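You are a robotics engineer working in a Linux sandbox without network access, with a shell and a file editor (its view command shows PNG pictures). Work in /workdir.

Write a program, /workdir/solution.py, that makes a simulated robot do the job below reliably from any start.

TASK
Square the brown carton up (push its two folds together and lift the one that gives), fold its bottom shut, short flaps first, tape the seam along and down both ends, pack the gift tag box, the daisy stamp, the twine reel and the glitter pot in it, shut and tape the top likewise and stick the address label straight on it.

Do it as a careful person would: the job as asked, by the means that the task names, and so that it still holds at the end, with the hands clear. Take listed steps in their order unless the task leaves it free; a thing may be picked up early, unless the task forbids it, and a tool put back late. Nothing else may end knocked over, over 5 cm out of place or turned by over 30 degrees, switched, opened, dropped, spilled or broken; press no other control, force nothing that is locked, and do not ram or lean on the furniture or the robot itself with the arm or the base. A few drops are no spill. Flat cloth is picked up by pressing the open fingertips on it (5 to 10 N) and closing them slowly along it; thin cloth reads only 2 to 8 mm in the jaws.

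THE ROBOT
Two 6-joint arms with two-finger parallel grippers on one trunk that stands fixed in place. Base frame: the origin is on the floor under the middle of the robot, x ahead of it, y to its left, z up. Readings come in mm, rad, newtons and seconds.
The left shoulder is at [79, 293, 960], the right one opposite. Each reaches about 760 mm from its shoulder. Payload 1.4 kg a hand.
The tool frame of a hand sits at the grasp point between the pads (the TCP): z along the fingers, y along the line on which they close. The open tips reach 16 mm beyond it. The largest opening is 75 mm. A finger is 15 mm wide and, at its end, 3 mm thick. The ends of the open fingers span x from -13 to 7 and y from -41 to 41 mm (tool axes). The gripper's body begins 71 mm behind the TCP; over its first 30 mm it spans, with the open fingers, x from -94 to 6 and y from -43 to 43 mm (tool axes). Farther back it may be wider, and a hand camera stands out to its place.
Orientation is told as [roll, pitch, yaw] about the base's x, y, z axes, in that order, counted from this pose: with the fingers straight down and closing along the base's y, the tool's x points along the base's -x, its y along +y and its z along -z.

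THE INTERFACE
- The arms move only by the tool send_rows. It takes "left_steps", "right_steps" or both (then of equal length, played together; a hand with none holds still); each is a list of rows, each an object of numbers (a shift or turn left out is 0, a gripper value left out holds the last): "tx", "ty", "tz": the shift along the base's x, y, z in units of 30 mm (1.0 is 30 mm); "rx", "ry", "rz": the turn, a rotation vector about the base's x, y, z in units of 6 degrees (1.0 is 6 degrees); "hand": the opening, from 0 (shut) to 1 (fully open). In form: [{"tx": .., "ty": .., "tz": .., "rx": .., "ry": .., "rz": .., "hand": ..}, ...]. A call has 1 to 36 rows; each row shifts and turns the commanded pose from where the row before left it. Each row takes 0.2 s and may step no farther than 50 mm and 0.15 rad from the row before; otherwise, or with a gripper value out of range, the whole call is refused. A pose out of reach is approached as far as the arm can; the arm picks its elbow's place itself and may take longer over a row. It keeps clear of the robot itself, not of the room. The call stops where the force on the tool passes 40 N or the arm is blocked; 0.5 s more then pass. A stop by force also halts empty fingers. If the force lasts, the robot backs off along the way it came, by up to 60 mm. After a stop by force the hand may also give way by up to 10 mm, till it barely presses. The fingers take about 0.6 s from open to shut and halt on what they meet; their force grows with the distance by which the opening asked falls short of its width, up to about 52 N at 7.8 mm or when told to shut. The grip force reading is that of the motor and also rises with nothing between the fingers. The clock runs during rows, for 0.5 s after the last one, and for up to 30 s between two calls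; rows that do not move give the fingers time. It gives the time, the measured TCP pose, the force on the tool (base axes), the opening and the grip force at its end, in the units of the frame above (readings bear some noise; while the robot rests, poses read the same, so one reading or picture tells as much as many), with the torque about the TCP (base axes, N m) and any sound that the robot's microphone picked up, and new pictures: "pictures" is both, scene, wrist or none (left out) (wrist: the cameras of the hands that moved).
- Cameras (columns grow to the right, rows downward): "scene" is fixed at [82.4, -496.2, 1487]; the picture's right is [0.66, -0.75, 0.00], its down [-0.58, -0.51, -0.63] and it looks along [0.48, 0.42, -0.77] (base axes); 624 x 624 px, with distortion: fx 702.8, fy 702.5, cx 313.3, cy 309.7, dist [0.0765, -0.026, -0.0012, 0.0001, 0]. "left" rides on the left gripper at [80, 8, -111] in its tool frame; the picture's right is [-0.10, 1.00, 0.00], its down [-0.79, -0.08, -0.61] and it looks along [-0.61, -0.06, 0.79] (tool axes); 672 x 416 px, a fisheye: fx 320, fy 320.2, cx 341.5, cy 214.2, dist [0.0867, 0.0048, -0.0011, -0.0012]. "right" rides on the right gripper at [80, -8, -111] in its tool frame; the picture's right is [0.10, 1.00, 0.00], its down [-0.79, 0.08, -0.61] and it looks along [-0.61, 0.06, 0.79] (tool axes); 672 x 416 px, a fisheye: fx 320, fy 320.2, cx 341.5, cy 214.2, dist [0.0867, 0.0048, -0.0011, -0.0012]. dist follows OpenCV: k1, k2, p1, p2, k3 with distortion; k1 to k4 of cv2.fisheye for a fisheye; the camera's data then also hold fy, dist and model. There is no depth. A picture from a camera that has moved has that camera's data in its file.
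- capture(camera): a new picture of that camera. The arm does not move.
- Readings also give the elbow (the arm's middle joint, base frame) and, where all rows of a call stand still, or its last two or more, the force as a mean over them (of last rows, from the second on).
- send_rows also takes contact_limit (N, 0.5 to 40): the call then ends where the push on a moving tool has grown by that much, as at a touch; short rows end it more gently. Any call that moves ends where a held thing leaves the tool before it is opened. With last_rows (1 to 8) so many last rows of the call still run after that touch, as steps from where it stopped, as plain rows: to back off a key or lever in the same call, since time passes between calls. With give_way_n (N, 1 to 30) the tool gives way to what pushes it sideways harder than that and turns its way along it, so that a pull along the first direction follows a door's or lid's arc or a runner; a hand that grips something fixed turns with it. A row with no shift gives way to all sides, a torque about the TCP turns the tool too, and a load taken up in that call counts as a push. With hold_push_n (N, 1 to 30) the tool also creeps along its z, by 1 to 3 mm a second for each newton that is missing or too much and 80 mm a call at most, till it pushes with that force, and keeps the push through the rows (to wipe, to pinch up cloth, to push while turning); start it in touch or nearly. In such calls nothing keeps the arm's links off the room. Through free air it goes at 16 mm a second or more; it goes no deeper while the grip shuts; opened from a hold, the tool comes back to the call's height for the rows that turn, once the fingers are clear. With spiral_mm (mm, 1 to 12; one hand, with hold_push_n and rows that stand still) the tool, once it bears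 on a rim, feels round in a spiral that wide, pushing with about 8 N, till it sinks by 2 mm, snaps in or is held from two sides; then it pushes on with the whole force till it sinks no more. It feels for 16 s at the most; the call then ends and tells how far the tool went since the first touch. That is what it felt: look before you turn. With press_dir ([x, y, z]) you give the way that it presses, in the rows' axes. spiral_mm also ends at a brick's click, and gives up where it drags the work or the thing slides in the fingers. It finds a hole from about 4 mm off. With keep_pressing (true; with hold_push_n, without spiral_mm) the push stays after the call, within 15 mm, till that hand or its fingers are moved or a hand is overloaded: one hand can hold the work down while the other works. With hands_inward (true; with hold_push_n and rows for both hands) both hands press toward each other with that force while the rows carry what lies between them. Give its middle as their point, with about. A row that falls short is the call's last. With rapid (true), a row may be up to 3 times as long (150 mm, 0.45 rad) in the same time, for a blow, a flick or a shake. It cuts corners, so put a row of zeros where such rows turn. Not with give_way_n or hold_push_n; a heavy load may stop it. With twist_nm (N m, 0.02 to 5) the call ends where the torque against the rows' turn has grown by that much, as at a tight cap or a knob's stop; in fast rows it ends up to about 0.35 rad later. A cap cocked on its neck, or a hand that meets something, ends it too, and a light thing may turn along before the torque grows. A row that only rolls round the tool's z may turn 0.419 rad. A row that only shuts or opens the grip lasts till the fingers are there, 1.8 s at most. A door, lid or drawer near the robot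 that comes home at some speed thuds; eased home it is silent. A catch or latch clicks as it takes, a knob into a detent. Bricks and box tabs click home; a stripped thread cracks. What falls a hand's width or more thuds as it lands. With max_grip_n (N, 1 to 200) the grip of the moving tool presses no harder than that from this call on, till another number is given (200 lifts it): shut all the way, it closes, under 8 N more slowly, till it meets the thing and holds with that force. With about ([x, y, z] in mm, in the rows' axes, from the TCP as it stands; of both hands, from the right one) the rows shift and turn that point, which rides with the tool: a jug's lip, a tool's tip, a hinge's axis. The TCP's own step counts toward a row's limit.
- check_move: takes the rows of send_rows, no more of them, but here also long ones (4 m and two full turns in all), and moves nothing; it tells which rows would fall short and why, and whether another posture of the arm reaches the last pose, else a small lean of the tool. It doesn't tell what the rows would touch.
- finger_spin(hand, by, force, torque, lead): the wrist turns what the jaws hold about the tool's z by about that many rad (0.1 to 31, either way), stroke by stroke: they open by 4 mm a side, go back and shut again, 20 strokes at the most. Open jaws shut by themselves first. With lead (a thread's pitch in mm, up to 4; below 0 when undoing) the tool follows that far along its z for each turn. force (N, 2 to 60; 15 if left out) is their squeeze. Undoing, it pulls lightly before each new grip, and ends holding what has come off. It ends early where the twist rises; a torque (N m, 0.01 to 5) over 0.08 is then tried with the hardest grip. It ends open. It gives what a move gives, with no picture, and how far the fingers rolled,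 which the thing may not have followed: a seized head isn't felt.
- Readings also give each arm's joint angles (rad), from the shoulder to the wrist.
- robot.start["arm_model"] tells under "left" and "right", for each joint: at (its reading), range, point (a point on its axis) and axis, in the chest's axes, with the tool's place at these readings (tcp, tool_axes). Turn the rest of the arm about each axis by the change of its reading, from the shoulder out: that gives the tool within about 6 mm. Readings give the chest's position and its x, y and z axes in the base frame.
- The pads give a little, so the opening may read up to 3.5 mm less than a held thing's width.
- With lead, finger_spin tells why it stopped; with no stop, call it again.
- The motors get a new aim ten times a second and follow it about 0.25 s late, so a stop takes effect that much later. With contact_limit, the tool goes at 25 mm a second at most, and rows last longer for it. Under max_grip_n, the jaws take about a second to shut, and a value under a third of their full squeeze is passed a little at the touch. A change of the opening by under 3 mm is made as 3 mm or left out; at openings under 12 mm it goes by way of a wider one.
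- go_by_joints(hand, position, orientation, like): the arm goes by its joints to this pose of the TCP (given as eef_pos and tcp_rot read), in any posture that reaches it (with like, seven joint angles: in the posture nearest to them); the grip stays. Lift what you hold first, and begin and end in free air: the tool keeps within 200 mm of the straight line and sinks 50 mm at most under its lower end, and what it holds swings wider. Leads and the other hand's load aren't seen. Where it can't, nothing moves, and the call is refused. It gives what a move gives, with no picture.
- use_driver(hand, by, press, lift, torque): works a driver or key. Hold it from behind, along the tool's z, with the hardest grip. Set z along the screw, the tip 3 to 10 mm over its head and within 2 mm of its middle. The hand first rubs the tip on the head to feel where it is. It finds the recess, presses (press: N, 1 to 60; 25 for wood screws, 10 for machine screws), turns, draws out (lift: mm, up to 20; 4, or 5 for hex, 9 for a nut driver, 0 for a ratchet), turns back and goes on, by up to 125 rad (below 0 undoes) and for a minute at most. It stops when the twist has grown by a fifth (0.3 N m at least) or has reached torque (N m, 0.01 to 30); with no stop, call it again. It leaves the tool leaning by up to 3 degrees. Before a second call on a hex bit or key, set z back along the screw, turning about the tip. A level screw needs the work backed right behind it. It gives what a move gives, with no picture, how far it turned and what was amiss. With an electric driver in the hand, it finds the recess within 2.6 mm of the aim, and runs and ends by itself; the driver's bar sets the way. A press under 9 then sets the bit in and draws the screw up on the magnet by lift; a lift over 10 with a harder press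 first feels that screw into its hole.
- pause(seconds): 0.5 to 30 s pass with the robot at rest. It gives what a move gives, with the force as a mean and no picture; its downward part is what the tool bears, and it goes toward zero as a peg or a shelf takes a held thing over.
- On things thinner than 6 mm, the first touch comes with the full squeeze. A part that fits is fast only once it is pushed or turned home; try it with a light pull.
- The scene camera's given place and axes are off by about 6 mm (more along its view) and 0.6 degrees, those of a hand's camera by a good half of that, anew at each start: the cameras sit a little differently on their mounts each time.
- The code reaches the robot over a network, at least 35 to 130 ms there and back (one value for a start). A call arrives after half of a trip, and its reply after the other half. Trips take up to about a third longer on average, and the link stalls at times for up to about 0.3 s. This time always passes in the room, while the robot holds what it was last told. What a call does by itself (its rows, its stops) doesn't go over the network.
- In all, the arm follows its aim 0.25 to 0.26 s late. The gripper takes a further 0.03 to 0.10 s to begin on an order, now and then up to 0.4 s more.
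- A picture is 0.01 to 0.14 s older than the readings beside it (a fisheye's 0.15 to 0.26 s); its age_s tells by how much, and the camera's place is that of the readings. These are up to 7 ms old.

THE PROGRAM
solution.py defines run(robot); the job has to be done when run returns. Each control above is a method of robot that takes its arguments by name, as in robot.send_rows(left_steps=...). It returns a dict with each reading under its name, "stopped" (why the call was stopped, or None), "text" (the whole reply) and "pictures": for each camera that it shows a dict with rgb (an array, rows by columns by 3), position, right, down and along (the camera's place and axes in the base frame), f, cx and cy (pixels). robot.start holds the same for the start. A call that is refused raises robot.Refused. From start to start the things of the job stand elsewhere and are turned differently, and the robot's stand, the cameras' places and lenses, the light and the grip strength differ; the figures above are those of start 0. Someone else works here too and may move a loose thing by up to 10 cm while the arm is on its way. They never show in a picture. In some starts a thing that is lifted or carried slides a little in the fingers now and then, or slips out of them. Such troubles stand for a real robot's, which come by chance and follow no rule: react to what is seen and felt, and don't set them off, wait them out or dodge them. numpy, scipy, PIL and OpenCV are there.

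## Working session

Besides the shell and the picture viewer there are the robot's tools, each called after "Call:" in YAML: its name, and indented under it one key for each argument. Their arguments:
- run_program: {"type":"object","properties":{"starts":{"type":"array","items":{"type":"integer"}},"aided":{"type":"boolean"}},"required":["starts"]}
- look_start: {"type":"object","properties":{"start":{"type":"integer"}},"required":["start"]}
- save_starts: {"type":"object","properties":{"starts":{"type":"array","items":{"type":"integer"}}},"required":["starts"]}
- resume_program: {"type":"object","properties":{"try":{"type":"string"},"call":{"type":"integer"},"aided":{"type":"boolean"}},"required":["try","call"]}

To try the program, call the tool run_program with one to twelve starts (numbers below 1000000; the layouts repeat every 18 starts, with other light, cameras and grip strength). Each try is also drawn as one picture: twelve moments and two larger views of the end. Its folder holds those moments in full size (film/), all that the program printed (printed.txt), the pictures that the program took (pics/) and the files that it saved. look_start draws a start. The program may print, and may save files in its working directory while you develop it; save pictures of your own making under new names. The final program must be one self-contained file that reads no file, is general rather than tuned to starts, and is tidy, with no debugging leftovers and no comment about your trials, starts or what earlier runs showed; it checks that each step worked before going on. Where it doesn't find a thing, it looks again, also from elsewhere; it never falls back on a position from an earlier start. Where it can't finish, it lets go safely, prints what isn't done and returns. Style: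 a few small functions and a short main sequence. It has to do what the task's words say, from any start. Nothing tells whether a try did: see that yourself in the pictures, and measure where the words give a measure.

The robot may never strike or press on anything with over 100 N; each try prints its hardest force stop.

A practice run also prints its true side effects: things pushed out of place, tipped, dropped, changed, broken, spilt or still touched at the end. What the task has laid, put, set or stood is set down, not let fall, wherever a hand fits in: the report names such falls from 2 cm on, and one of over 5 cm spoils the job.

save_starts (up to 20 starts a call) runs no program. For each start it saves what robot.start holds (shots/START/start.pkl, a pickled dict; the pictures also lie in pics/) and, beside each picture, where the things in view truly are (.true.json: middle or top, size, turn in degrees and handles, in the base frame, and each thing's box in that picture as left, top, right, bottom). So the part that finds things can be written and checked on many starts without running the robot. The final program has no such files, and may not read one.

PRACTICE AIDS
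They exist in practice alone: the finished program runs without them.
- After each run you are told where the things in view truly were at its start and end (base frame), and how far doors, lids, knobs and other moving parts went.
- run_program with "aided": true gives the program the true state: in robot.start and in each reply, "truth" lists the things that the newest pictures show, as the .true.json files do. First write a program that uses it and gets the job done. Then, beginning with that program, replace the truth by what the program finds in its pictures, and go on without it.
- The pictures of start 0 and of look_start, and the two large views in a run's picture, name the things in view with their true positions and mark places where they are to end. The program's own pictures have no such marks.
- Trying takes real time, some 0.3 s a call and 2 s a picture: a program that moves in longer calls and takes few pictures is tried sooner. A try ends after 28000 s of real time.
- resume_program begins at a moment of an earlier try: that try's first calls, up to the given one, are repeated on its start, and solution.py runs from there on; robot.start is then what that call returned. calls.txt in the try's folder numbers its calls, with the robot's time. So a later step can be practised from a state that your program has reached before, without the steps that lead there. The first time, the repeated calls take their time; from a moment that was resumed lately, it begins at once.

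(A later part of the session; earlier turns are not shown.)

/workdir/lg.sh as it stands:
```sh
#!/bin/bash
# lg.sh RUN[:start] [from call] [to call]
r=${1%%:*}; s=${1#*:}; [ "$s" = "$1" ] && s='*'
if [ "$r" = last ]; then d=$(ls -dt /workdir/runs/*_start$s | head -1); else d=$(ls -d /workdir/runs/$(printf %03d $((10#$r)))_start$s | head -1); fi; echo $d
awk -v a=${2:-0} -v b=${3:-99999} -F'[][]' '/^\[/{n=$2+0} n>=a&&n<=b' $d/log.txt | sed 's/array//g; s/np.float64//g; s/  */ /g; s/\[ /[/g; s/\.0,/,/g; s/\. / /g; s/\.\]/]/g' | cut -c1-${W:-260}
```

View /workdir/v/a.png

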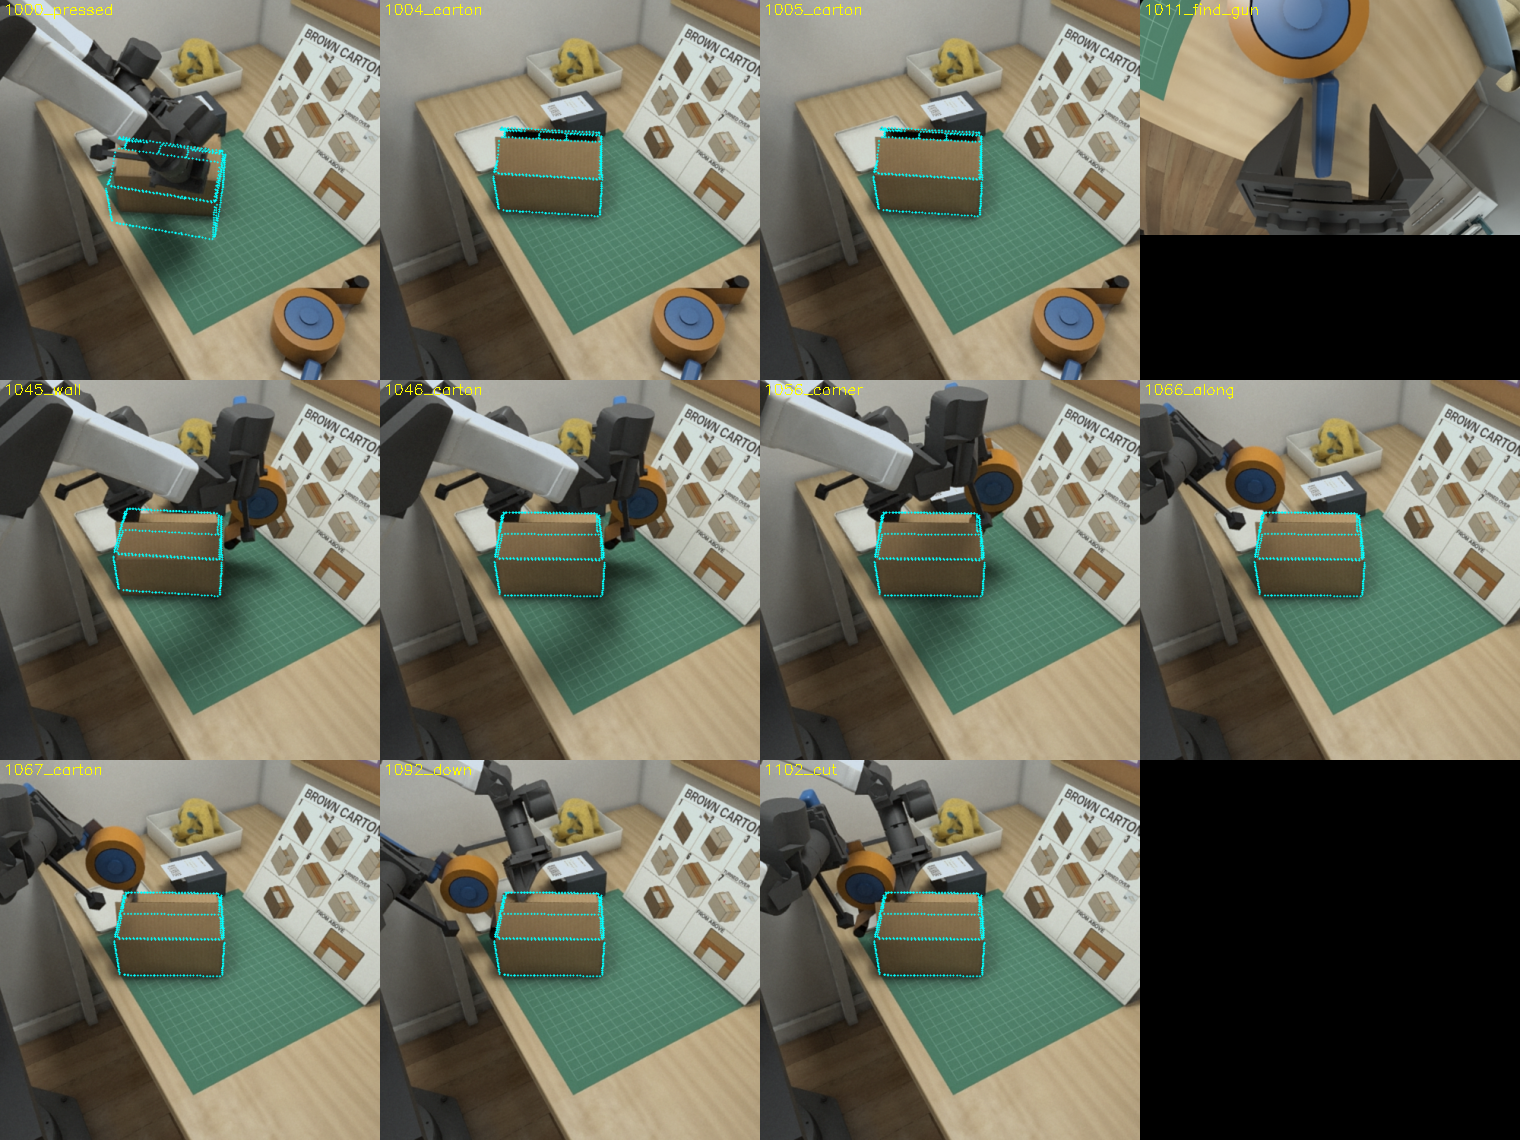

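```bash
cd /workdir; for s in 36 46 40 51; do echo == $s; W=250 ./lg.sh 102:$s | grep -v "fit\|CHECKP\|approach\|plan" | grep -B5 -A2 " wall$" | cut -c1-200 | grep -v "^--" | sed 's/ [lrfb][bt][0-9]* / /g;s/ [lrfb][bt][0-9]* / /g' | head -16; done; grep -h "heard" runs/102_start51/trace.txt | sed 's/.*\(heard.*\)/\1/' | cut -c1-80 | uniq -c | tail -12
```

```text
== 36
[334] [404 -181 866] -40.0 90 rb91 lw87 r [0.6 0.1 0.4] [0 0 0] l [2.6 0.8 0.3] [0 0 -14]
[335] [404 -181 866] -40.0 90 rb91 lw87 r [0.3 -0.2 -0.9] [-5 4.2 0 ] l [1.6 0.7 -0.7] [3 -2.5 -14 ]
[338] [404 -181 866] -40.0 90 rb91 lw87 r [3 1.5 1.8] [-4.2 5.4 0.2] l [1.6 0.7 -0.7] [3 -2.5 -14 ]
[341] [404 -181 866] -40.0 90 rb91 lw87 r [-2.8 -0.8 -3.8] [0.9 1.3 -0.5] l [2.9 0.5 -0 ] [0 0 -14]
[341] [404 -181 866] -40.0 90 rb91 lw87 roller [2.4 -122.2 42.8] th 263 F [4.2 -1.3 -3.4] rip rip
[342] [404 -181 866] -40.0 90 rb91 lw87 wall
[343] located [458.9 -115.2 867 ] shear -1.8 moved [0.6 0.2] err [4.5 7.9 1 ] 0.8 tilt 90 flaps [90 90 90 90] rb91 lw87
[344] [404 -181 866] -40.0 90 rb91 lw87 r [-0.4 -1.3 0.5] [0 0 0]
[823] [489 -63 792] -40.0 90 ft90 lw87 r [1 1.1 0.4] [0 0 0] l [2.6 -2.1 -0.1] [0 0 -14]
[825] [489 -63 792] -40.0 90 ft90 lw87 r [0.5 2 -3.1] [-4.2 5.1 -0.9] l [1.9 -2.3 -0.5] [3 -2.5 -14 ]
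[826] [489 -63 792] -40.0 90 ft90 lw87 r [-0.1 -0.4 3.8] [-3.7 5.7 -1.7] l [2.7 -1.6 -0.5] [3 -2.5 -14 ]
[827] [489 -63 792] -40.0 90 ft90 lw87 r [0.4 -0.3 3.6] [0.9 1.2 -0.9] l [2.6 -2.2 0.1] [0 0 -14]
[827] [489 -63 792] -40.0 90 ft90 lw87 roller [-0.1 -120 35.4] th 264 F [0.1 0.3 -8.8] snap rip rip
[828] ft90 lw87 wall
[829] located [444.9 -116.6 793 ] shear 2.7 moved [0.2 0 ] flaps [90 90 90 90] ft90 lw87
[831] ft90 lw87 r [0.9 1 -0.6] [0.3 0.5 -0.5]
== 46
[360] [368 -175 866] -38.0 90 rb90 lw90 r [0.6 -0.5 1.8] [0 0 0] l [4 -2.3 0.2] [0 0 -13.4]
[362] [368 -175 866] -38.0 90 rb90 lw90 r [3.2 -1.3 1.6] [-5.2 3.7 0.4] l [2.4 -2.5 0.3] [3.1 -2.4 -14 ]
[365] [368 -175 866] -38.0 90 rb90 lw90 r [4.4 -0.1 2 ] [-4.1 4.3 0.1] l [2.4 -2.5 0.3] [3.1 -2.4 -14 ]
[368] [368 -175 866] -38.0 90 rb90 lw90 r [-3.5 1.8 -2.2] [0.3 0.3 0.2] l [3.7 -2 0.4] [0 0 -13.4]
[368] [368 -175 866] -38.0 90 rb90 lw90 roller [0.7 -124.4 41.2] th 263 F [2.1 -0.2 -4.8] rip rip
[369] [368 -175 866] -38.0 90 rb90 lw90 wall
[370] located [412.2 -109.5 867 ] shear 0.6 moved [4.2 0.1] err [-2.4 4.5 1 ] -0.0 tilt 90 flaps [90 90 90 90] rb90 lw90
[371] [368 -175 866] -38.0 90 rb90 lw90 r [2.1 -1 1.9] [0 0 0]
[795] [463 -68 792] -46.0 90 bt90 lw90 r [-0.5 -1.1 1.2] [0 0 0] l [3.5 -0.2 0.8] [0 0 -14]
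[796] [463 -68 792] -46.0 90 bt90 lw90 r [-0.1 -3 -1.1] [-4.9 4.3 0.4] l [2 -0.4 0.6] [2.7 -2.8 -14 ]
[797] [463 -68 792] -46.0 90 bt90 lw90 r [3.3 -0 0.6] [-5.1 3.9 0.4] l [2 -0.4 0.6] [2.7 -2.8 -14 ]
[799] [463 -68 792] -46.0 90 bt90 lw90 r [-2.4 1.6 -0.7] [-0.3 -0.4 0.3] l [2.3 -0.3 0.2] [0 0 -14]
[799] [463 -68 792] -46.0 90 bt90 lw90 roller [0.7 -123.3 39.7] th 263 F [1.2 -1.5 -7.1] snap rip rip
[800] bt90 lw90 wall
[801] located [404.2 -118.4 793 ] shear 1.3 moved [0.1 0 ] flaps [90 90 90 90] bt90 lw90
[803] bt90 lw90 r [-1.7 0.5 -0.7] [-0.8 -0.5 0.3]
== 40
[580] [402 -174 866] -41.0 90 rb89 lw88 r [-0.5 -0 -2.4] [0 0 0] l [0 0 0] [0 0 0]
[581] [403 -173 866] -41.0 90 rb89 lw88 r [0.1 -0.4 -2.3] [-4.6 4.5 -0.3] l [-0.3 -0.3 0.6] [4.8 -4.4 0 ]
[584] [405 -173 870] -40.0 90 rb89 lw87 r [1.9 1.6 0.7] [-4.2 5.1 -0.1] l [-1.1 -1.5 1.3] [4.8 -4.4 0 ]
[587] [405 -172 866] -40.0 90 rb89 lw87 r [-3.2 -1.1 -4.8] [0.5 0.6 -0.9] l [-1.1 -0.6 1.3] [0 0 0]
[587] [405 -172 866] -40.0 90 rb89 lw87 roller [2.9 -122.1 43.8] th 263 F [2.3 -0.4 -4.1] rip rip
[588] [405 -172 866] -40.0 90 rb89 lw87 wall
[590] located [463.8 -114.3 867 ] shear -1.5 moved [3.2 1.9] err [7.3 0.7 1 ] -0.6 tilt 90 flaps [99 93 54 54] rb89 lw87
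[595] [405 -172 866] -40.0 90 rb89 lw87 l [1.8 -1.4 6.3] [-0 0.4 -0.6]
== 51
[355] [402 -190 866] -43.0 90 rb89 lw88 r [-0.6 2.2 -0.1] [0 0 0] l [0 0 0] [0 0 0]
[356] [402 -189 866] -43.0 90 rb89 lw88 r [1.6 0.2 -0.6] [-4.5 4.8 -0.1] l [-1.3 -0.5 0.2] [4.7 -4.5 0 ]
[358] [403 -188 868] -42.0 90 rb89 lw88 r [1.9 0.6 2.7] [-4.3 5.1 0.1] l [-1.5 -1 0.7] [4.7 -4.5 0 ]
[359] [404 -188 866] -42.0 90 rb89 lw88 r [-0.9 1.1 1.1] [0.5 0.7 0.3] l [-2 -0.3 -0.1] [0 0 0]
[359] [404 -188 866] -42.0 90 rb89 lw88 roller [-0.2 -121.9 37.9] th 263 F [0.3 -0.3 -7 ] rip rip
[360] [404 -188 866] -42.0 90 rb89 lw88 wall
[362] located [456.5 -124.4 867 ] shear -0.2 moved [3.2 0.6] err [-0.7 8.2 1 ] -1.6 tilt 90 flaps [105 90 54 54] rb89 lw88
[367] [404 -188 866] -42.0 90 rb89 lw88 l [1.3 -1.9 7.3] [-0.4 0.2 -0.2]
[458] [397 -192 866] -41.0 90 rb90 lw88 r [-3.6 -0.1 -1.1] [-0.5 -0.5 0.2] l [0 0 0] [0 0 0]
[459] [401 -190 867] -39.0 90 rb90 lw88 r [-0.9 -1.4 -0.9] [-5.8 3.5 0.3] l [0.2 -0.8 1.8] [4.9 -4.3 0 ]
[461] [401 -190 867] -39.0 90 rb90 lw88 r [2 1.1 2.7] [-6.1 3.2 1 ] l [0.1 -0.9 1.8] [4.9 -4.3 0 ]
[462] [402 -190 866] -39.0 90 lw88 r [0.5 1 -0.5] [-1.1 -0.8 1.2] l [-0.1 0.6 0.6] [0 0 0]
[462] [402 -190 866] -39.0 90 lw88 roller [-1.1 -120.8 39.5] th 264 F [-0.1 0.1 -6.5] snap rip rip
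[463] [402 -190 866] -39.0 90 lw88 wall
[465] located [451.8 -123.2 867 ] shear -1.4 moved [5.4 1.7] err [-0.1 8.5 1 ] -0.1 tilt 90 flaps [90 90 90 90] rb90 lw88
[473] [402 -190 866] -39.0 90 rb90 lw88 l [1.9 -1.2 7.4] [0.6 -0.2 -0.3]
      3 heard: rip
      1 heard: snap
      3 heard: rip
      1 heard: snap
      4 heard: rip
      1 heard: rip, rip
      1 heard: rip
      1 heard: rip, rip
      3 heard: rip
      1 heard: snap
```

```bash
cd /workdir; W=250 ./lg.sh 102:51 360 456 | grep -v "fit\|CHECKP\|approach\|plan" | grep -v " r \[" | cut -c1-220; cd dev; DRAW= python3 sheet.py 102:51 395-440
```

```text
/workdir/runs/102_start51
[360] [404 -188 866] -42.0 90 lb89 fb53 bb53 rb89 lw88 wall
[362] located [456.5 -124.4 867 ] shear -0.2 moved [3.2 0.6] err [-0.7 8.2 1 ] -1.6 tilt 90 flaps [105 90 54 54] lb89 fb53 bb53 rb89 lw88
[367] [404 -188 866] -42.0 90 lb89 fb55 bb55 rb89 lw88 l [1.3 -1.9 7.3] [-0.4 0.2 -0.2]
[368] [403 -189 866] -42.0 90 lb89 fb78 bb76 rb89 lw88 l [-0.1 -0.8 4 ] [0 0 -5]
[369] [402 -189 866] -42.0 90 lb90 fb90 bb90 rb90 lw87 l [0.5 -1.6 1 ] [0 0 -7]
[370] [402 -190 866] -42.0 90 lb90 fb90 bb90 rb90 lw87 l [0.4 -1 0.2] [0 0 -11]
[380] [402 -190 866] -42.0 90 lb90 fb90 bb90 rb90 lw87 roller [-0.8 -93.1 67.4] th 254 F [2.8 -0.6 5.3] rip rip rip
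[381] [402 -190 866] -42.0 90 lb90 fb90 bb90 rb90 lw87 corner
[389] [402 -190 866] -42.0 90 lb90 bb90 fb90 rb90 lw87 roller [0.5 77.6 66.7] th 232 F [3 -1.8 6.2] rip rip rip snap
[390] [402 -190 866] -42.0 90 lb90 bb90 fb90 rb90 lw87 along
[391] located [454.8 -126.2 867 ] shear -1.5 moved [2.5 1.7] err [0.1 8 1 ] 0.1 tilt 90 flaps [90 90 90 90] lb90 bb90 fb90 rb90 lw87
[402] [399 -193 866] -42.0 90 lb90 bb90 fb90 rb90 lw87 roller [-3.3 125 38.2] th 225 F [1.6 -0.5 0.2] rip rip rip snap rip
[406] [399 -193 866] -42.0 90 lb90 bb90 fb90 rb90 bt-2 lw88 roller [-2.3 117.5 5.2] th 223 F [-2.7 3.3 -1.6] eard: rip rip snap rip rip rip
[407] [399 -193 866] -42.0 90 lb90 bb90 fb90 rb90 bt-2 lw88 down
[411] [399 -193 866] -42.0 90 lb90 bb90 fb90 rb90 lw88 roller [5.7 126.4 15.4] th 255 F [-3.7 4.5 -4.1] snap
[411] sounds heard: snap
[412] [399 -193 866] -42.0 90 lb90 bb90 fb90 rb90 bt-2 lw88 roller [-1.5 150 16.2] th 254 F [1.7 0 -6.9] snap
[413] [399 -193 866] -42.0 90 lb90 bb90 fb90 rb90 bt-2 lw88 cut
[424] located [448.7 -127.8 867 ] shear -2.6 moved [6.3 1.2] err [-1 8.4 1 ] 1.3 tilt 90 flaps [90 90 90 90] lw88
[425] TROUBLE the tape does not cover the seam persist/tape_end/expect
[426] [397 -192 866] -42.0 90 lw88 trouble
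[433] located [448.9 -127.7 867 ] shear -2.4 moved [0.2 0.2] err [-0.7 8.3 1 ] 1.1 tilt 90 flaps [90 90 90 90] lw88
[438] find gun hand score 0.85 moved [9.4 4.5] err [1.3 3.5] -1.0
[443] gun width 22.0 0.4776771576781775
/workdir/runs/102_start51 6
```

View /workdir/v/a.png

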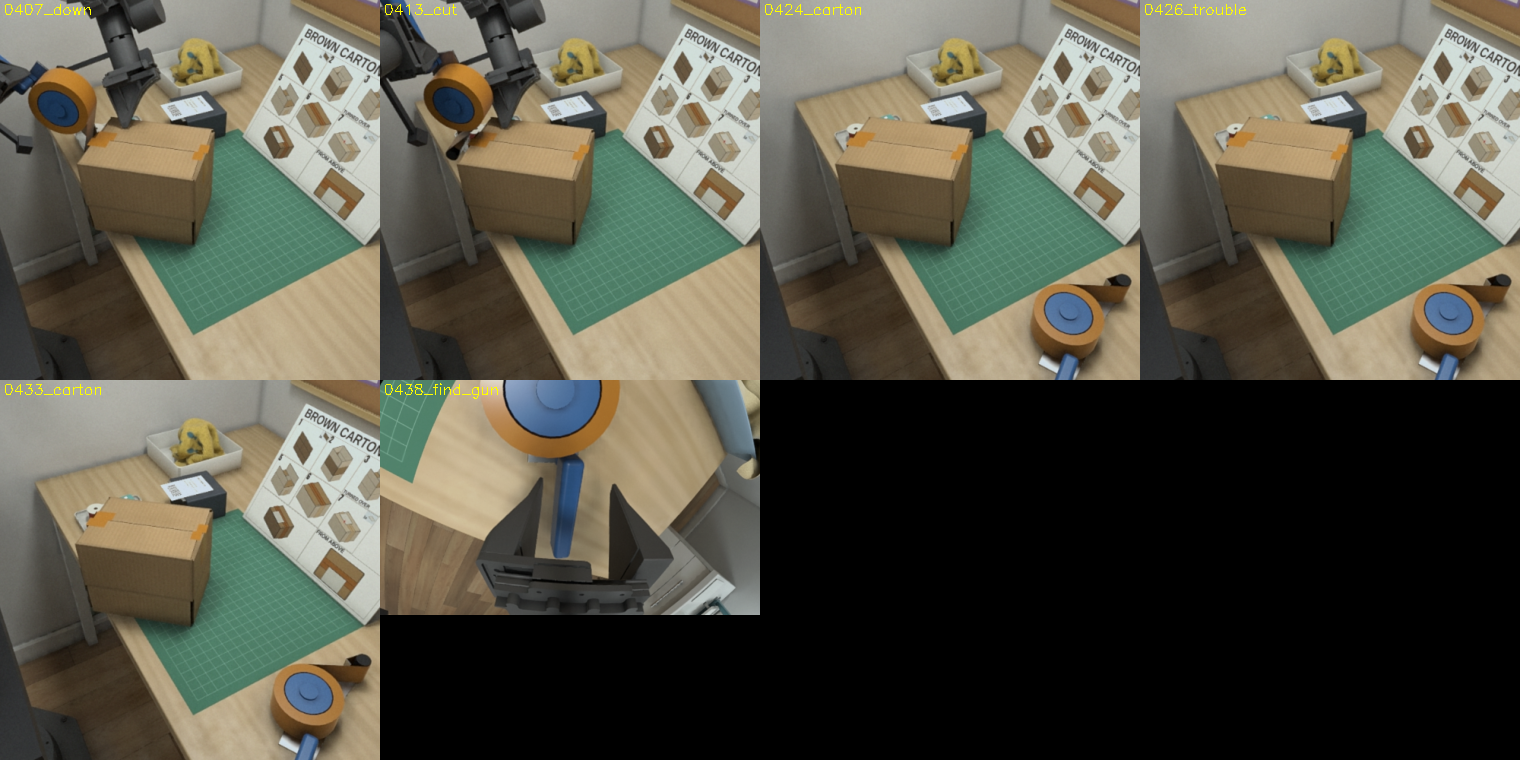

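```bash
cd /workdir; sed -n '372,390p' runs/102_start51/trace.txt | cut -c1-250; W=250 ./lg.sh 102:51 371 389 | grep " r \[" | sed 's/.*lw8./ /'; for d in runs/09[5-9]_* runs/10*; do grep -h "roller" $d/log.txt 2>/dev/null | grep "th 25[0-9]" | grep -- "-9[0-9]\|-10[0-9]\|-8[0-9]" | sed "s|.*roller|$d|" ; done | cut -c1-130
```

```text
372 t=719.1 send_rows [('right_steps', 4)] tape_end/run_tape/tape/roll/work stopped=None R [532.0, -199.8, 1136.4] F[5.5, -1.1, -3.3] w21.7 
373 t=720.6 send_rows [('right_steps', 4)] tape_end/run_tape/tape/roll/work stopped=None R [513.5, -181.6, 1130.9] F[3.5, -0.1, 0.6] w21.7 
374 t=721.4 send_rows [('right_steps', 1)] tape_end/run_tape/tape/roll/work stopped=None R [513.5, -182.5, 1131.1] F[1.4, 0.1, -2.3] w21.7 
375 t=722.1 send_rows [('right_steps', 1)] tape_end/run_tape/tape/roll/work stopped=None R [513.8, -183.4, 1131.0] F[4.7, 0.3, -2.1] w21.7 
376 t=723.1 send_rows [('right_steps', 2)] tape_end/run_tape/tape/roll/work stopped=None R [506.3, -180.7, 1129.2] F[3.0, -0.8, 3.0] w21.7 heard: rip
377 t=723.9 send_rows [('right_steps', 1)] tape_end/run_tape/tape/roll/work stopped=None R [505.9, -179.9, 1129.1] F[1.3, -0.2, 1.5] w21.7 
378 t=725.3 send_rows [('right_steps', 4)] tape_end/run_tape/tape/roll/work stopped=None R [505.6, -178.2, 1127.2] F[2.9, -0.2, 6.3] w21.7 
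379 t=726.2 send_rows [('right_steps', 2)] tape_end/run_tape/tape/roll/work stopped=None R [504.9, -177.6, 1126.9] F[0.6, -0.7, 5.5] w21.7 
380 t=727.2 send_rows [('right_steps', 2)] tape_end/run_tape/tape/roll/work stopped=None R [504.9, -177.5, 1127.0] F[2.8, -0.6, 5.3] w21.7 
381 t=727.2 capture [('camera', 'scene')] tape_end/run_tape/tape/snap/look stopped=None  
382 t=729.5 send_rows [('left_steps', 8)] tape_end/run_tape/tape/lift_off stopped=None L [396.9, -85.1, 982.7] F[-0.7, 1.7, -2.7] w22.4 
383 t=733.8 send_rows [('left_steps', 18)] tape_end/run_tape/tape/lift_off/rest/travel stopped=None L [282.5, 332.4, 1033.4] F[1.4, -1.3, 2.0] w22.4 
384 t=735.6 send_rows [('right_steps', 6)] tape_end/run_tape/tape/roll/work stopped=None R [470.8, -143.5, 1126.3] F[5.3, -0.8, 4.8] w21.7 
385 t=736.5 send_rows [('right_steps', 2)] tape_end/run_tape/tape/roll/work stopped=None R [470.6, -143.1, 1126.3] F[3.0, -0.8, 3.0] w21.7 
386 t=737.5 send_rows [('right_steps', 2)] tape_end/run_tape/tape/roll/work stopped=None R [469.8, -142.0, 1126.2] F[3.5, -2.3, 3.5] w21.7 
387 t=739.5 send_rows [('right_steps', 7)] tape_end/run_tape/tape/roll/work stopped=None R [420.9, -94.3, 1123.9] F[2.9, -0.3, 3.3] w21.7 
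388 t=741.6 send_rows [('right_steps', 7)] tape_end/run_tape/tape/roll/work stopped=None R [376.7, -51.2, 1117.5] F[2.0, -0.1, 3.6] w21.7 heard: snap
389 t=743.6 send_rows [('right_steps', 7)] tape_end/run_tape/tape/roll/work stopped=None R [331.9, -8.0, 1106.9] F[3.0, -1.8, 6.2] w21.7 
390 t=743.6 capture [('camera', 'scene')] tape_end/run_tape/tape/snap/look stopped=None  
  r [0.6 0.8 1.7] [0 0 0]
  r [-3.1 -0.4 -2.4] [-0 0.1 0.1]
  r [3 -2.6 0.1] [-0.2 0.1 -1.5]
  r [0.7 2.7 -2.3] [0.8 0.7 -5.2]
  r [-2.5 3.4 -3.4] [1.7 1.3 -10.3]
  r [-3.5 4.4 -2.8] [-0.1 0.8 -7.3]
  r [1.4 -1.9 -3.1] [-0.1 1 -6.9]
  r [-0.9 0.1 -3.6] [0.3 1.1 -7.5]
  r [-2.1 1.3 -2.7] [0.6 1.5 -9.6]
runs/095_start10 [ -2.6 -94.6  61.9] th 257 F [ 2.6 -0.4  7. ]  rip rip rip rip
runs/095_start11 [  -2.2 -101.7   66.7] th 255 F [ 2.3 -2.1  4.1]  rip rip rip
runs/095_start11 [ -0.1 -94.5  67.2] th 255 F [ 3.7 -1.4  2.2]  snap rip rip rip
runs/095_start16 [ -0.1 -97.7  64.6] th 256 F [ 4.8 -1.3  6.9]  rip rip rip
runs/095_start6 [ -1.1 -95.   62.8] th 256 F [ 4.6 -1.2  7.7]  rip rip rip
runs/095_start6 [  1.2 -93.2  63.1] th 256 F [ 4.7 -1.8  6.4]  snap rip rip rip
runs/095_start6 [  4.  128.2   9.9] th 255 F [-4.5  4.9 -5.2]  snap
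runs/095_start6 [ -2.7 151.4  14.1] th 255 F [-0.1 -0.7 -6.2]  snap
runs/100_start12 [ -1.4 -94.9  62.5] th 256 F [ 5.1 -0.4  7.1]  rip rip rip
runs/100_start2 [ -1.1 -99.2  64.5] th 255 F [ 2.7 -1.7  6. ]  rip rip rip
runs/100_start3 [ -0.1 -98.8  66.3] th 255 F [ 3.5 -1.9  7.4]  rip rip rip
runs/100_start3 [  2.1 -91.3  66.9] th 256 F [ 2.  -0.6  5.5]  snap rip rip rip rip
runs/100_start7 [ -0.1 -94.2  65.1] th 256 F [ 4.9 -1.1  7.7]  rip rip rip rip
runs/100_start7 [  0.5 -99.4  65.8] th 255 F [ 2.3 -1.8  4. ]  snap rip rip rip
runs/100_start7 [  1.5 125.2  11.6] th 255 F [-4.1  3.4 -5.8]  snap
runs/100_start7 [ -1.2 149.   17.4] th 254 F [ 1.5  0.6 -5.9]  snap
runs/100_start9 [ -1.2 -98.5  64.1] th 256 F [ 5.1 -1.3  5.7]  rip rip rip
runs/101_start18 [ -1.3 -98.1  63.4] th 255 F [ 3.3 -0.2  5.9]  rip rip rip rip
runs/101_start18 [ -2.1 -98.5  63.1] th 255 F [-0.7 -1.5  5.2]  snap rip rip rip
runs/101_start21 [ -2.7 -96.5  62.4] th 256 F [ 2.7 -0.6  4.1]  rip rip rip rip
runs/101_start21 [ -1.9 -96.   63.9] th 256 F [3.5 0.5 3.3]  snap rip rip rip
runs/101_start26 [  0.1 -97.4  65.8] th 255 F [ 3.3 -0.3  6.4]  rip rip rip
runs/101_start26 [ -0.2 -97.   64.9] th 255 F [ 3.5 -1.1  4. ]  snap rip rip rip
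runs/101_start26 [  4.2 128.5  11.2] th 255 F [-4.6  4.4 -6.1]  snap
runs/101_start26 [ -0.9 149.9  17.3] th 254 F [  0.5  -0.8 -10.9]  snap
runs/101_start28 [ -2.1 -93.9  61.4] th 257 F [ 0.4 -2.   2.8]  rip rip rip
runs/101_start30 [   0.4 -100.8   65.1] th 256 F [ 5.  -0.2  7.4]  rip rip rip
runs/101_start33 [  -2.9 -107.4   63.3] th 254 F [ 4.9 -3.7  2.1]  rip rip rip rip
runs/101_start35 [ -1.4 -96.6  64.7] th 256 F [ 4.9 -1.6  3.4]  rip rip rip
runs/101_start35 [ -1.1 -97.4  64.1] th 256 F [ 7.9 -0.2  1.8]  snap rip rip rip
runs/101_start35 [  1.9 127.3   9.6] th 255 F [-4.1  3.6 -7.2]  snap
runs/101_start35 [ -2.6 150.4  17.7] th 254 F [-0.3 -2.4 -2.7]  snap
runs/102_start36 [ -1.2 -92.7  64.4] th 254 F [ 4.9 -0.2  7. ]  rip rip rip
runs/102_start36 [ -1.2 -92.6  63.6] th 254 F [ 1.9 -0.9  5.9]  snap rip rip rip
runs/102_start40 [  0.3 -93.4  67.8] th 254 F [ 3.1 -1.6  6. ]  rip rip rip
runs/102_start46 [ -1.4 -89.1  62.1] th 256 F [ 3.4 -0.3  6.9]  rip rip rip
runs/102_start46 [ -1.8 -90.3  61.7] th 255 F [ 4.2 -0.5  1.5]  snap rip rip rip
runs/102_start51 [ -0.8 -93.1  67.4] th 254 F [ 2.8 -0.6  5.3]  rip rip rip
runs/102_start51 [  2.1 -94.8  68.4] th 254 F [ 4.1 -0.2  6.1]  snap rip rip rip
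runs/102_start51 [ -1.4 -93.   65.7] th 254 F [4.9 0.5 3.8]  snap
runs/102_start51 [  1.  -95.1  69.2] th 253 F [4.7 0.4 6.5] 
```

```bash
cd /workdir; grep -A6 "def strength" v/src_101/b_arm.py; grep "TROUBLE\|STOPPED" runs/102_start{40,41,46,49,50,51}/log.txt | cut -c10-260; W=200 ./lg.sh 102:51 438 456 | grep "plan\|TROUB"
```

```text
    def strength(self, q, way):
        """The hardest push (N) for which the hand does not trail its command so far that the arm counts as blocked."""
        turns = self.levers(q, self.point) @ way * (1 / STIFFNESS + SAG) / 1000
        give = np.linalg.norm(np.einsum("...n,...ni->...i", turns, self.levers(q, np.zeros(3))), axis=-1)
        return 72 / np.maximum(give - 2.5, 2.5)

    def accept(self):
start40/log.txt:[158] STOPPED stopped in row 6 (left hand): the force on the tool passed its limit at 40 N (the readings are from after the stop); the commanded pose is now the measured one erect/open_up/advance
start40/log.txt:[158] TROUBLE a hand was stopped: stopped in row 6 (left hand): the force on the tool passed its limit at 40 N (the readings are from after the stop); the commanded pose is now the measured one persist/erect/open_up/advance/go/expect
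start40/log.txt:[248] STOPPED stopped in row 4 (right hand): the force on the tool passed its limit at 40 N (the readings are from after the stop); the commanded pose is now the measured one erect/open_up/move
start40/log.txt:[248] TROUBLE a hand was stopped: stopped in row 4 (right hand): the force on the tool passed its limit at 40 N (the readings are from after the stop); the commanded pose is now the measured one persist/erect/open_up/move/go/expect
start40/log.txt:[1058] TROUBLE a long flap sprang back persist/fold_longs/expect
start40/log.txt:[1073] TROUBLE the fingers missed the flap persist/fold_longs/shift/hold/pinch/expect
start40/log.txt:[1088] TROUBLE the fingers missed the flap persist/fold_longs/shift/hold/pinch/expect
start41/log.txt:[44] STOPPED short [array([43.1, 19. ])] calibrate
start41/log.txt:[50] STOPPED short [array([58.4, 11.9])] calibrate
start41/log.txt:[121] TROUBLE a hand has lost its work persist/erect/lay_out/drag_flat/work/expect
start41/log.txt:[333] STOPPED stopped in row 5 (right hand): the arm was blocked; the commanded pose is now the measured one fold_shorts/fold_both_shorts/fold_down/work
start41/log.txt:[335] STOPPED stopped in row 2 (right hand): the arm was blocked; the commanded pose is now the measured one fold_shorts/fold_both_shorts/fold_down/work
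start41/log.txt:[335] TROUBLE a hand was stopped at work: stopped in row 2 (right hand): the arm was blocked; the commanded pose is now the measured one persist/fold_shorts/fold_both_shorts/fold_down/work/expect
start41/log.txt:[378] STOPPED stopped in row 2 (right hand): the arm was blocked; the commanded pose is now the measured one fold_shorts/fold_both_shorts/fold_down/work
start41/log.txt:[380] STOPPED stopped in row 1 (right hand): the arm was blocked; the commanded pose is now the measured one fold_shorts/fold_both_shorts/fold_down/work
start41/log.txt:[380] TROUBLE a hand was stopped at work: stopped in row 1 (right hand): the arm was blocked; the commanded pose is now the measured one persist/fold_shorts/fold_both_shorts/fold_down/work/expect
start41/log.txt:[410] TROUBLE the right hand cannot get at its work persist/fold_shorts/fold_both_shorts/fold_down/sweep/adopt
start41/log.txt:[462] TROUBLE a hand has lost its work persist/fold_shorts/fold_both_shorts/fold_down/work/expect
start46/log.txt:[118] TROUBLE the fingers missed the flap persist/stand/stand_up/pinch/expect
start46/log.txt:[888] TROUBLE the label is not on the carton persist/stick_label/expect
start46/log.txt:[958] STOPPED stopped in row 2 (right hand): the force on the tool passed its limit at 40 N (the readings are from after the stop); the commanded pose is now the measured one return_gun/swing_gun/set_free/grip
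start49/log.txt:[44] STOPPED short [array([33.7, 17.7])] calibrate
start49/log.txt:[228] TROUBLE a hand has lost its work persist/fold_shorts/fold_both_shorts/fold_down/work/expect
start49/log.txt:[230] STOPPED stopped in row 2 (left hand): the force on the tool passed its limit at 40 N (the readings are from after the stop); the commanded pose is now the measured one withdraw/grip
start49/log.txt:[333] STOPPED stopped in row 6 (right hand): the held thing left the tool; the commanded pose is now the measured one fold_longs/ready_gun/swing_gun
start49/log.txt:[333] TROUBLE a hand was stopped: stopped in row 6 (right hand): the held thing left the tool; the commanded pose is now the measured one persist/fold_longs/ready_gun/swing_gun/go/expect
start49/log.txt:[367] STOPPED stopped in row 5 (right hand): the held thing left the tool; the commanded pose is now the measured one fold_longs/ready_gun/swing_gun
start49/log.txt:[367] TROUBLE a hand was stopped: stopped in row 5 (right hand): the held thing left the tool; the commanded pose is now the measured one persist/fold_longs/ready_gun/swing_gun/go/expect
start49/log.txt:[376] TROUBLE there is no place where the hands can do the work persist/fold_longs/rehearsed/rehearsed
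start49/log.txt:[384] TROUBLE there is no place where the hands can do the work persist/fold_longs/rehearsed/rehearsed
start50/log.txt:[44] STOPPED short [array([77.6, 29.1])] calibrate
start50/log.txt:[50] STOPPED short [array([29.4,  5.8])] calibrate
start50/log.txt:[53] STOPPED short [array([217.5,  50.2])] calibrate
start50/log.txt:[58] TROUBLE the right arm could not be measured against the mat persist/calibrate/expect
start50/log.txt:[105] STOPPED short [array([30.6, 12.7])] calibrate
start50/log.txt:[114] STOPPED short [array([224.9,  47.3])] calibrate
start50/log.txt:[117] STOPPED short [array([324.6,  55.3])] calibrate
start50/log.txt:[119] TROUBLE the right arm could not be measured against the mat persist/calibrate/expect
start50/log.txt:[167] STOPPED short [array([15.3,  6.4])] calibrate
start50/log.txt:[173] STOPPED short [array([29.5,  6.1])] calibrate
start50/log.txt:[176] STOPPED stopped in row 3 (right hand): the arm was blocked; the commanded pose is now the measured one calibrate
start50/log.txt:[213] TROUBLE a hand has lost its work persist/erect/lay_out/drag_flat/work/expect
start50/log.txt:[395] TROUBLE a hand has lost its work persist/fold_shorts/fold_both_shorts/fold_down/work/expect
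start50/log.txt:[397] STOPPED stopped in row 2 (left hand): the force on the tool passed its limit at 40 N (the readings are from after the stop); the commanded pose is now the measured one withdraw/grip
start50/log.txt:[440] TROUBLE a hand has lost its work persist/fold_shorts/fold_both_shorts/fold_down/work/expect
start51/log.txt:[425] TROUBLE the tape does not cover the seam persist/tape_end/expect
start51/log.txt:[644] TROUBLE the right hand cannot get at its work persist/pack_goods/pack/pick/reach_for/<lambda>/adopt
start51/log.txt:[1114] TROUBLE the tape does not cover the seam persist/tape_end/expect
start51/log.txt:[1193] STOPPED stopped in row 9 (left hand): the force on the tool passed its limit at 40 N (the readings are from after the stop); the commanded pose is now the measured one tape_end/run_tape/tape/steady/press_top
start51/log.txt:[1193] TROUBLE a hand was stopped: stopped in row 9 (left hand): the force on the tool passed its limit at 40 N (the readings are from after the stop); the commanded pose is now the measured one persist/tape_end/run_tape/tape/steady/pr
start51/log.txt:[1199] STOPPED short [array([32.9,  7.5])] withdraw/put_back/travel
start51/log.txt:[1234] TROUBLE the carton is not to be seen as it should stand persist/tape_end/locate/expect
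[446] plan left 104.9 4.9 tape_end/run_tape/tape/back_wall
[456] plan right 110.7 10.7 tape_end/run_tape/tape/roll
```

```bash
cd /workdir; W=230 ./lg.sh 102:41 | grep -v "fit\|CHECKP\|approach" | sed -n '/open the carton/,$p' | head -75
```

```text
[69] ===== open the carton
[70] located [540.4 160 746.4] shear -86.5 moved [36.6 13.9] flaps [0 0 0 0] 
[70] rehearsed trial [13] 0.0
[70] plan left 108.9 8.9 erect/lay_out/drag_flat
[70] plan right 105.4 6.4 erect/lay_out/drag_flat
[83] l [-3.1 0.2 -2 ] [0 0 -7] r [0.1 -1.3 -4.2] [0 0 -7]
[86] l [-2.6 -10.4 -3.1] [-0.8 -4.8 -7.3] r [4.1 -2.7 -3.5] [-0.3 -1.1 -8.6]
[89] l [0.1 -8.6 -3 ] [-0.3 -5.6 -8.6] r [-3.6 -1.8 -3.9] [-0.5 -1.6 -9 ]
[92] l [-0.8 6.7 -3.7] [0.9 -4.1 -10.3] r [19.8 17.1 33.6] [-0.2 -0.3 -3.4]
[95] l [-0 -9.4 -3.6] [1.2 -3.9 -10.4] r [22.4 11.9 31.8] [-1.3 -1.3 -3 ]
[99] located [543.8 135.4 746.4] shear -86.5 moved [74.8 29.1] flaps [0 0 0 0] 
[99] rehearsed trial [1] 0.0
[99] plan left 108.9 8.9 erect/lay_out/drag_flat
[99] plan right 105.9 6.9 erect/lay_out/drag_flat
[112] l [-1 0.7 -2.3] [0.3 0.2 -8.1] r [-3.5 -3.1 -5.3] [-0.6 -0.2 -7.5]
[115] l [-0.8 -7.4 -2.6] [0.8 -3.3 -9.7] r [2.3 -1.1 -4.5] [-0.4 -0.9 -9.4]
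[118] l [-1.2 -16.1 -3.5] [0.4 -5.2 -9.4] r [-2.6 -0.5 -2.7] [-0.4 -0.4 -9.5]
[121] TROUBLE a hand has lost its work persist/erect/lay_out/drag_flat/work/expect
[122] trouble
[129] located [540.5 93.7 748.5] shear -85.0 moved [42 5.8] flaps [0 0 0 0] 
[129] rehearsed trial [13] 0.0
[129] plan left 108.9 8.9 erect/lay_out/drag_flat
[129] plan right 106.6 7.6 erect/lay_out/drag_flat
[140] l [-0.5 1 -3.4] [0 0 -7] r [-2.3 -0.2 -4.3] [0 0 -7]
[143] l [-2.2 0 -3.1] [2.4 0.9 -9.2] r [0.2 -3 -5.1] [-0.4 -0.7 -8.7]
[146] l [0.8 1.8 -3 ] [3.2 1 -10.7] r [-4.8 -0.3 -4.4] [-0.5 -0.6 -8.4]
[149] l [4.3 2.3 -2.5] [3.7 1.3 -10.5] r [-2 -0.8 -3.6] [-0.6 -0.3 -8.4]
[152] l [6.4 2.6 -2.1] [4.1 1.4 -10.2] r [20.9 13.4 25.9] [0.8 1.1 -4.5]
[156] located [543.6 93.1 748.5] shear -85.0 moved [50.6 32.8] flaps [0 0 0 0] 
[156] rehearsed trial [1] 0.0
[156] plan left 108.9 8.9 erect/lay_out/drag_flat
[156] plan right 106.6 7.6 erect/lay_out/drag_flat
[166] l [-1.3 2.4 -3.4] [0 0 -7] r [-2.9 -0.4 -3.8] [0 0 -7]
[169] l [-7.2 -4.9 -3.9] [0.8 0.2 -8.1] r [-4.6 -5.6 -4.1] [-2.6 -1.3 -6 ]
[172] l [-4.6 0.9 -4.4] [0.1 -0.4 -9.4] r [-7.5 0 -4 ] [-3.8 -1.7 -4.5]
[175] l [-1.3 3 -3.3] [0.7 0.2 -10.8] r [-9.1 3.6 -4.2] [-4.3 -0.8 -4.7]
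[178] l [-3.9 0.5 -3.3] [0.8 0.6 -10.9] r [-5.4 0.4 -4.2] [-4.5 -0.2 -5.3]
[182] located [517.6 81 748.5] shear -85.0 moved [22.7 10.7] flaps [0 0 0 0] 
[182] rehearsed trial [1] 0.0
[182] plan left 109.0 9.0 erect/lay_out/drag_flat
[182] plan right 108.6 8.6 erect/lay_out/drag_flat
[193] l [-3.9 0.6 -3.7] [-0.1 0 -7.8] r [-4 -2.1 -4.7] [-0.4 -0.1 -7.5]
[196] l [-2.5 0.7 -3.2] [-2.1 0.7 -9.4] r [-8.6 -5.6 -6.1] [-4.2 -1.3 -4.7]
[199] l [-2.8 1.9 -3.4] [-2.1 0.8 -10.9] r [-8 -3.6 -5.4] [-4.4 -1.3 -4.8]
[202] l [-2.9 1.4 -3.4] [-2 1.1 -10.9] r [-6.3 -1.8 -5 ] [-4.5 -1.1 -5.1]
[205] l [-1.8 1.6 -2.9] [-2 1.2 -10.9] r [-7.7 -1.3 -5.3] [-4.8 -0.9 -5.4]
[209] located [511.1 79.2 748.5] shear -85.0 moved [16 8.5] flaps [0 0 0 0] 
[209] plan right 80.1 1.2 erect/open_up/plan_opening
[209] plan left 99.8 0.2 erect/open_up/plan_opening
[209] strength 29.0 18.0 -0.28016649959323553 -0.17364817766693033
[209] plan right 0 -0.8 erect/open_up
[218] left tip [3 -5.6 -1.2]
[219] open [-0.5 16.1 5.9] [-1.3 -14.7 -0.4] 370.5
[220] open [-1.7 20.4 5.6] [7.2 -15.4 -2.6] 370.8
[221] open [-1.3 20 5.2] [0 -20.8 1.1] 369.0
[222] lw6 open [-1.8 18.8 4.9] [4.7 -14.7 3.1] 370.0
[223] lw22 open [-2.1 17.9 4.3] [-2.4 -19.6 3.8] 363.1
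[224] lw48 open [-1.1 9.5 -3.3] [-4.3 -10.3 1.6] 340.3
[225] lw96 open [-0.4 2.2 0.5] [-10.8 -9.6 -3.4] 257.8
[226] lw37 open [-1.5 1 0.9] [0.6 0.7 2.3] 386.8
[231] located [512.6 37.6 789.1] shear -51.9 moved [7.6 2.4] flaps [0 0 0 0] 
[231] ===== stand it up
[232] located [512.6 37.8 789 ] shear -52.0 moved [0.2 0 ] flaps [0 0 0 0] 
[232] rehearsed stand_up [0] 2.0
[232] plan left 94.4 2.0 stand/stand_up
[239] pinched [2.7]
[240] bb-4 lw41 raised [-0.9 -1.9 2.1]
[241] lw40 stood [1.2 -0.6 -8.5]
[245] located [538.3 44.6 867 ] shear -49.5 moved [15.5 0.7] err [6.1 -1.8 1 ] -1.0 tilt 90 flaps [0 0 0 0] lw40
[245] ===== square it
[246] located [538.4 44.7 867 ] shear -49.4 moved [0.1 0 ] err [6.1 -1.8 1 ] -1.0 tilt 90 flaps [0 0 0 0] lw40
[246] rehearsed square [10] 2.2
[246] plan left 91.3 2.2 square_up/square
[246] plan right 94.0 4.0 square_up/square
[259] pinched [2.7, 2.7]
```

```bash
cd /workdir; W=200 ./lg.sh 102:46 855 961 | grep -v "fit\|CHECKP\|approach" | cut -c1-170; cd dev; DRAW= python3 sheet.py 102:46 865-935
```

```text
/workdir/runs/102_start46
[858] located [404 -118 793] shear 2.0 moved [0.3 0 ] err [-4.1 4.7 1 ] -0.6 tilt 90 flaps [90 90 90 90] 
[859] ===== stick the label on
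[860] located [404 -118 793] shear 2.0 moved [0 0] err [-4.1 4.6 1 ] -0.6 tilt 90 flaps [90 90 90 90] 
[861] find feeder scene score 0.70 moved [0.2 2.3] err [-5.7 3 ] 1.7
[862] plan left 99.1 5.8 stick_label/lay_label/plan_label
[862] plan left 98.0 4.6 stick_label/lay_label/plan_label
[865] find feeder scene score 0.71 moved [0.3 2.3] err [-5.6 3.3] -0.6
[867] [462 -68 792] -46.0 90 bb90 rb90 lt90 ft90 bt90 rt90 lw90 label
[869] label width 0.0
[873] [462 -68 792] -46.0 90 bb90 rb90 ft90 lt90 bt90 rt90 lw90 over
[874] plan right 107.4 7.4 stick_label/lay_label/press_top
[887] located [404 -118 793] shear 2.0 moved [0.1 0 ] err [-4.1 4.7 1 ] -0.6 tilt 90 flaps [90 90 90 90] 
[888] find label scene score 0.24 moved [76.9 33.5] err [23.3 -247.6] -4.1
[888] TROUBLE the label is not on the carton persist/stick_label/expect
[889] [462 -68 792] -46.0 90 trouble
[896] located [404 -118 793] shear 2.0 moved [0 0] err [-4.1 4.7 1 ] -0.6 tilt 90 flaps [90 90 90 90] 
[897] find feeder scene score 0.72 moved [5.1 5.2] err [-5.6 3.4] -0.4
[898] plan left 99.7 5.5 stick_label/lay_label/plan_label
[898] plan left 98.0 4.7 stick_label/lay_label/plan_label
[901] find feeder scene score 0.71 moved [0.3 1.8] err [-5.3 3.2] -2.3
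[903] [462 -68 792] -46.0 90 bb90 rb90 lt90 ft90 bt90 rt90 lw90 label
[905] label width 0.0
[908] [462 -68 792] -46.0 90 bb90 rb90 ft90 lt90 bt90 rt90 lw90 over
[909] plan right 107.4 7.4 stick_label/lay_label/press_top
[924] located [404.8 -119.8 793 ] shear 2.0 moved [1.9 0.2] err [-4.5 4.1 1 ] -0.4 tilt 90 flaps [90 90 90 90] 
[925] find label scene score 0.83 moved [2.6 1.4] err [-2.5 4.9] -0.8
[925] label at [33.5 0.7 53 ] -91.40669768061787
[925] plan right 114.5 7.0 stick_label/smooth_down
[941] [463 -70 792] -46.0 90 labelled
[941] ===== put the tape gun back
[942] find gun scene score 0.80 moved [0.8 0.8]
[943] plan right 101.8 8.8 return_gun/swing_gun/take_gun/reach_for/way_to
[947] find gun hand score 0.67 moved [3.8 0.1] err [-2.5 -2.3] 0.1
[950] gun width 21.7 4.313084888840049e-15
[958] STOPPED stopped in row 2 (right hand): the force on the tool passed its limit at 40 N (the readings are from after the stop); the commanded pose is now the measured
[961] find gun scene score 0.81 moved [4.3 1.3]
[961] ALL DONE
/workdir/runs/102_start46 13
```

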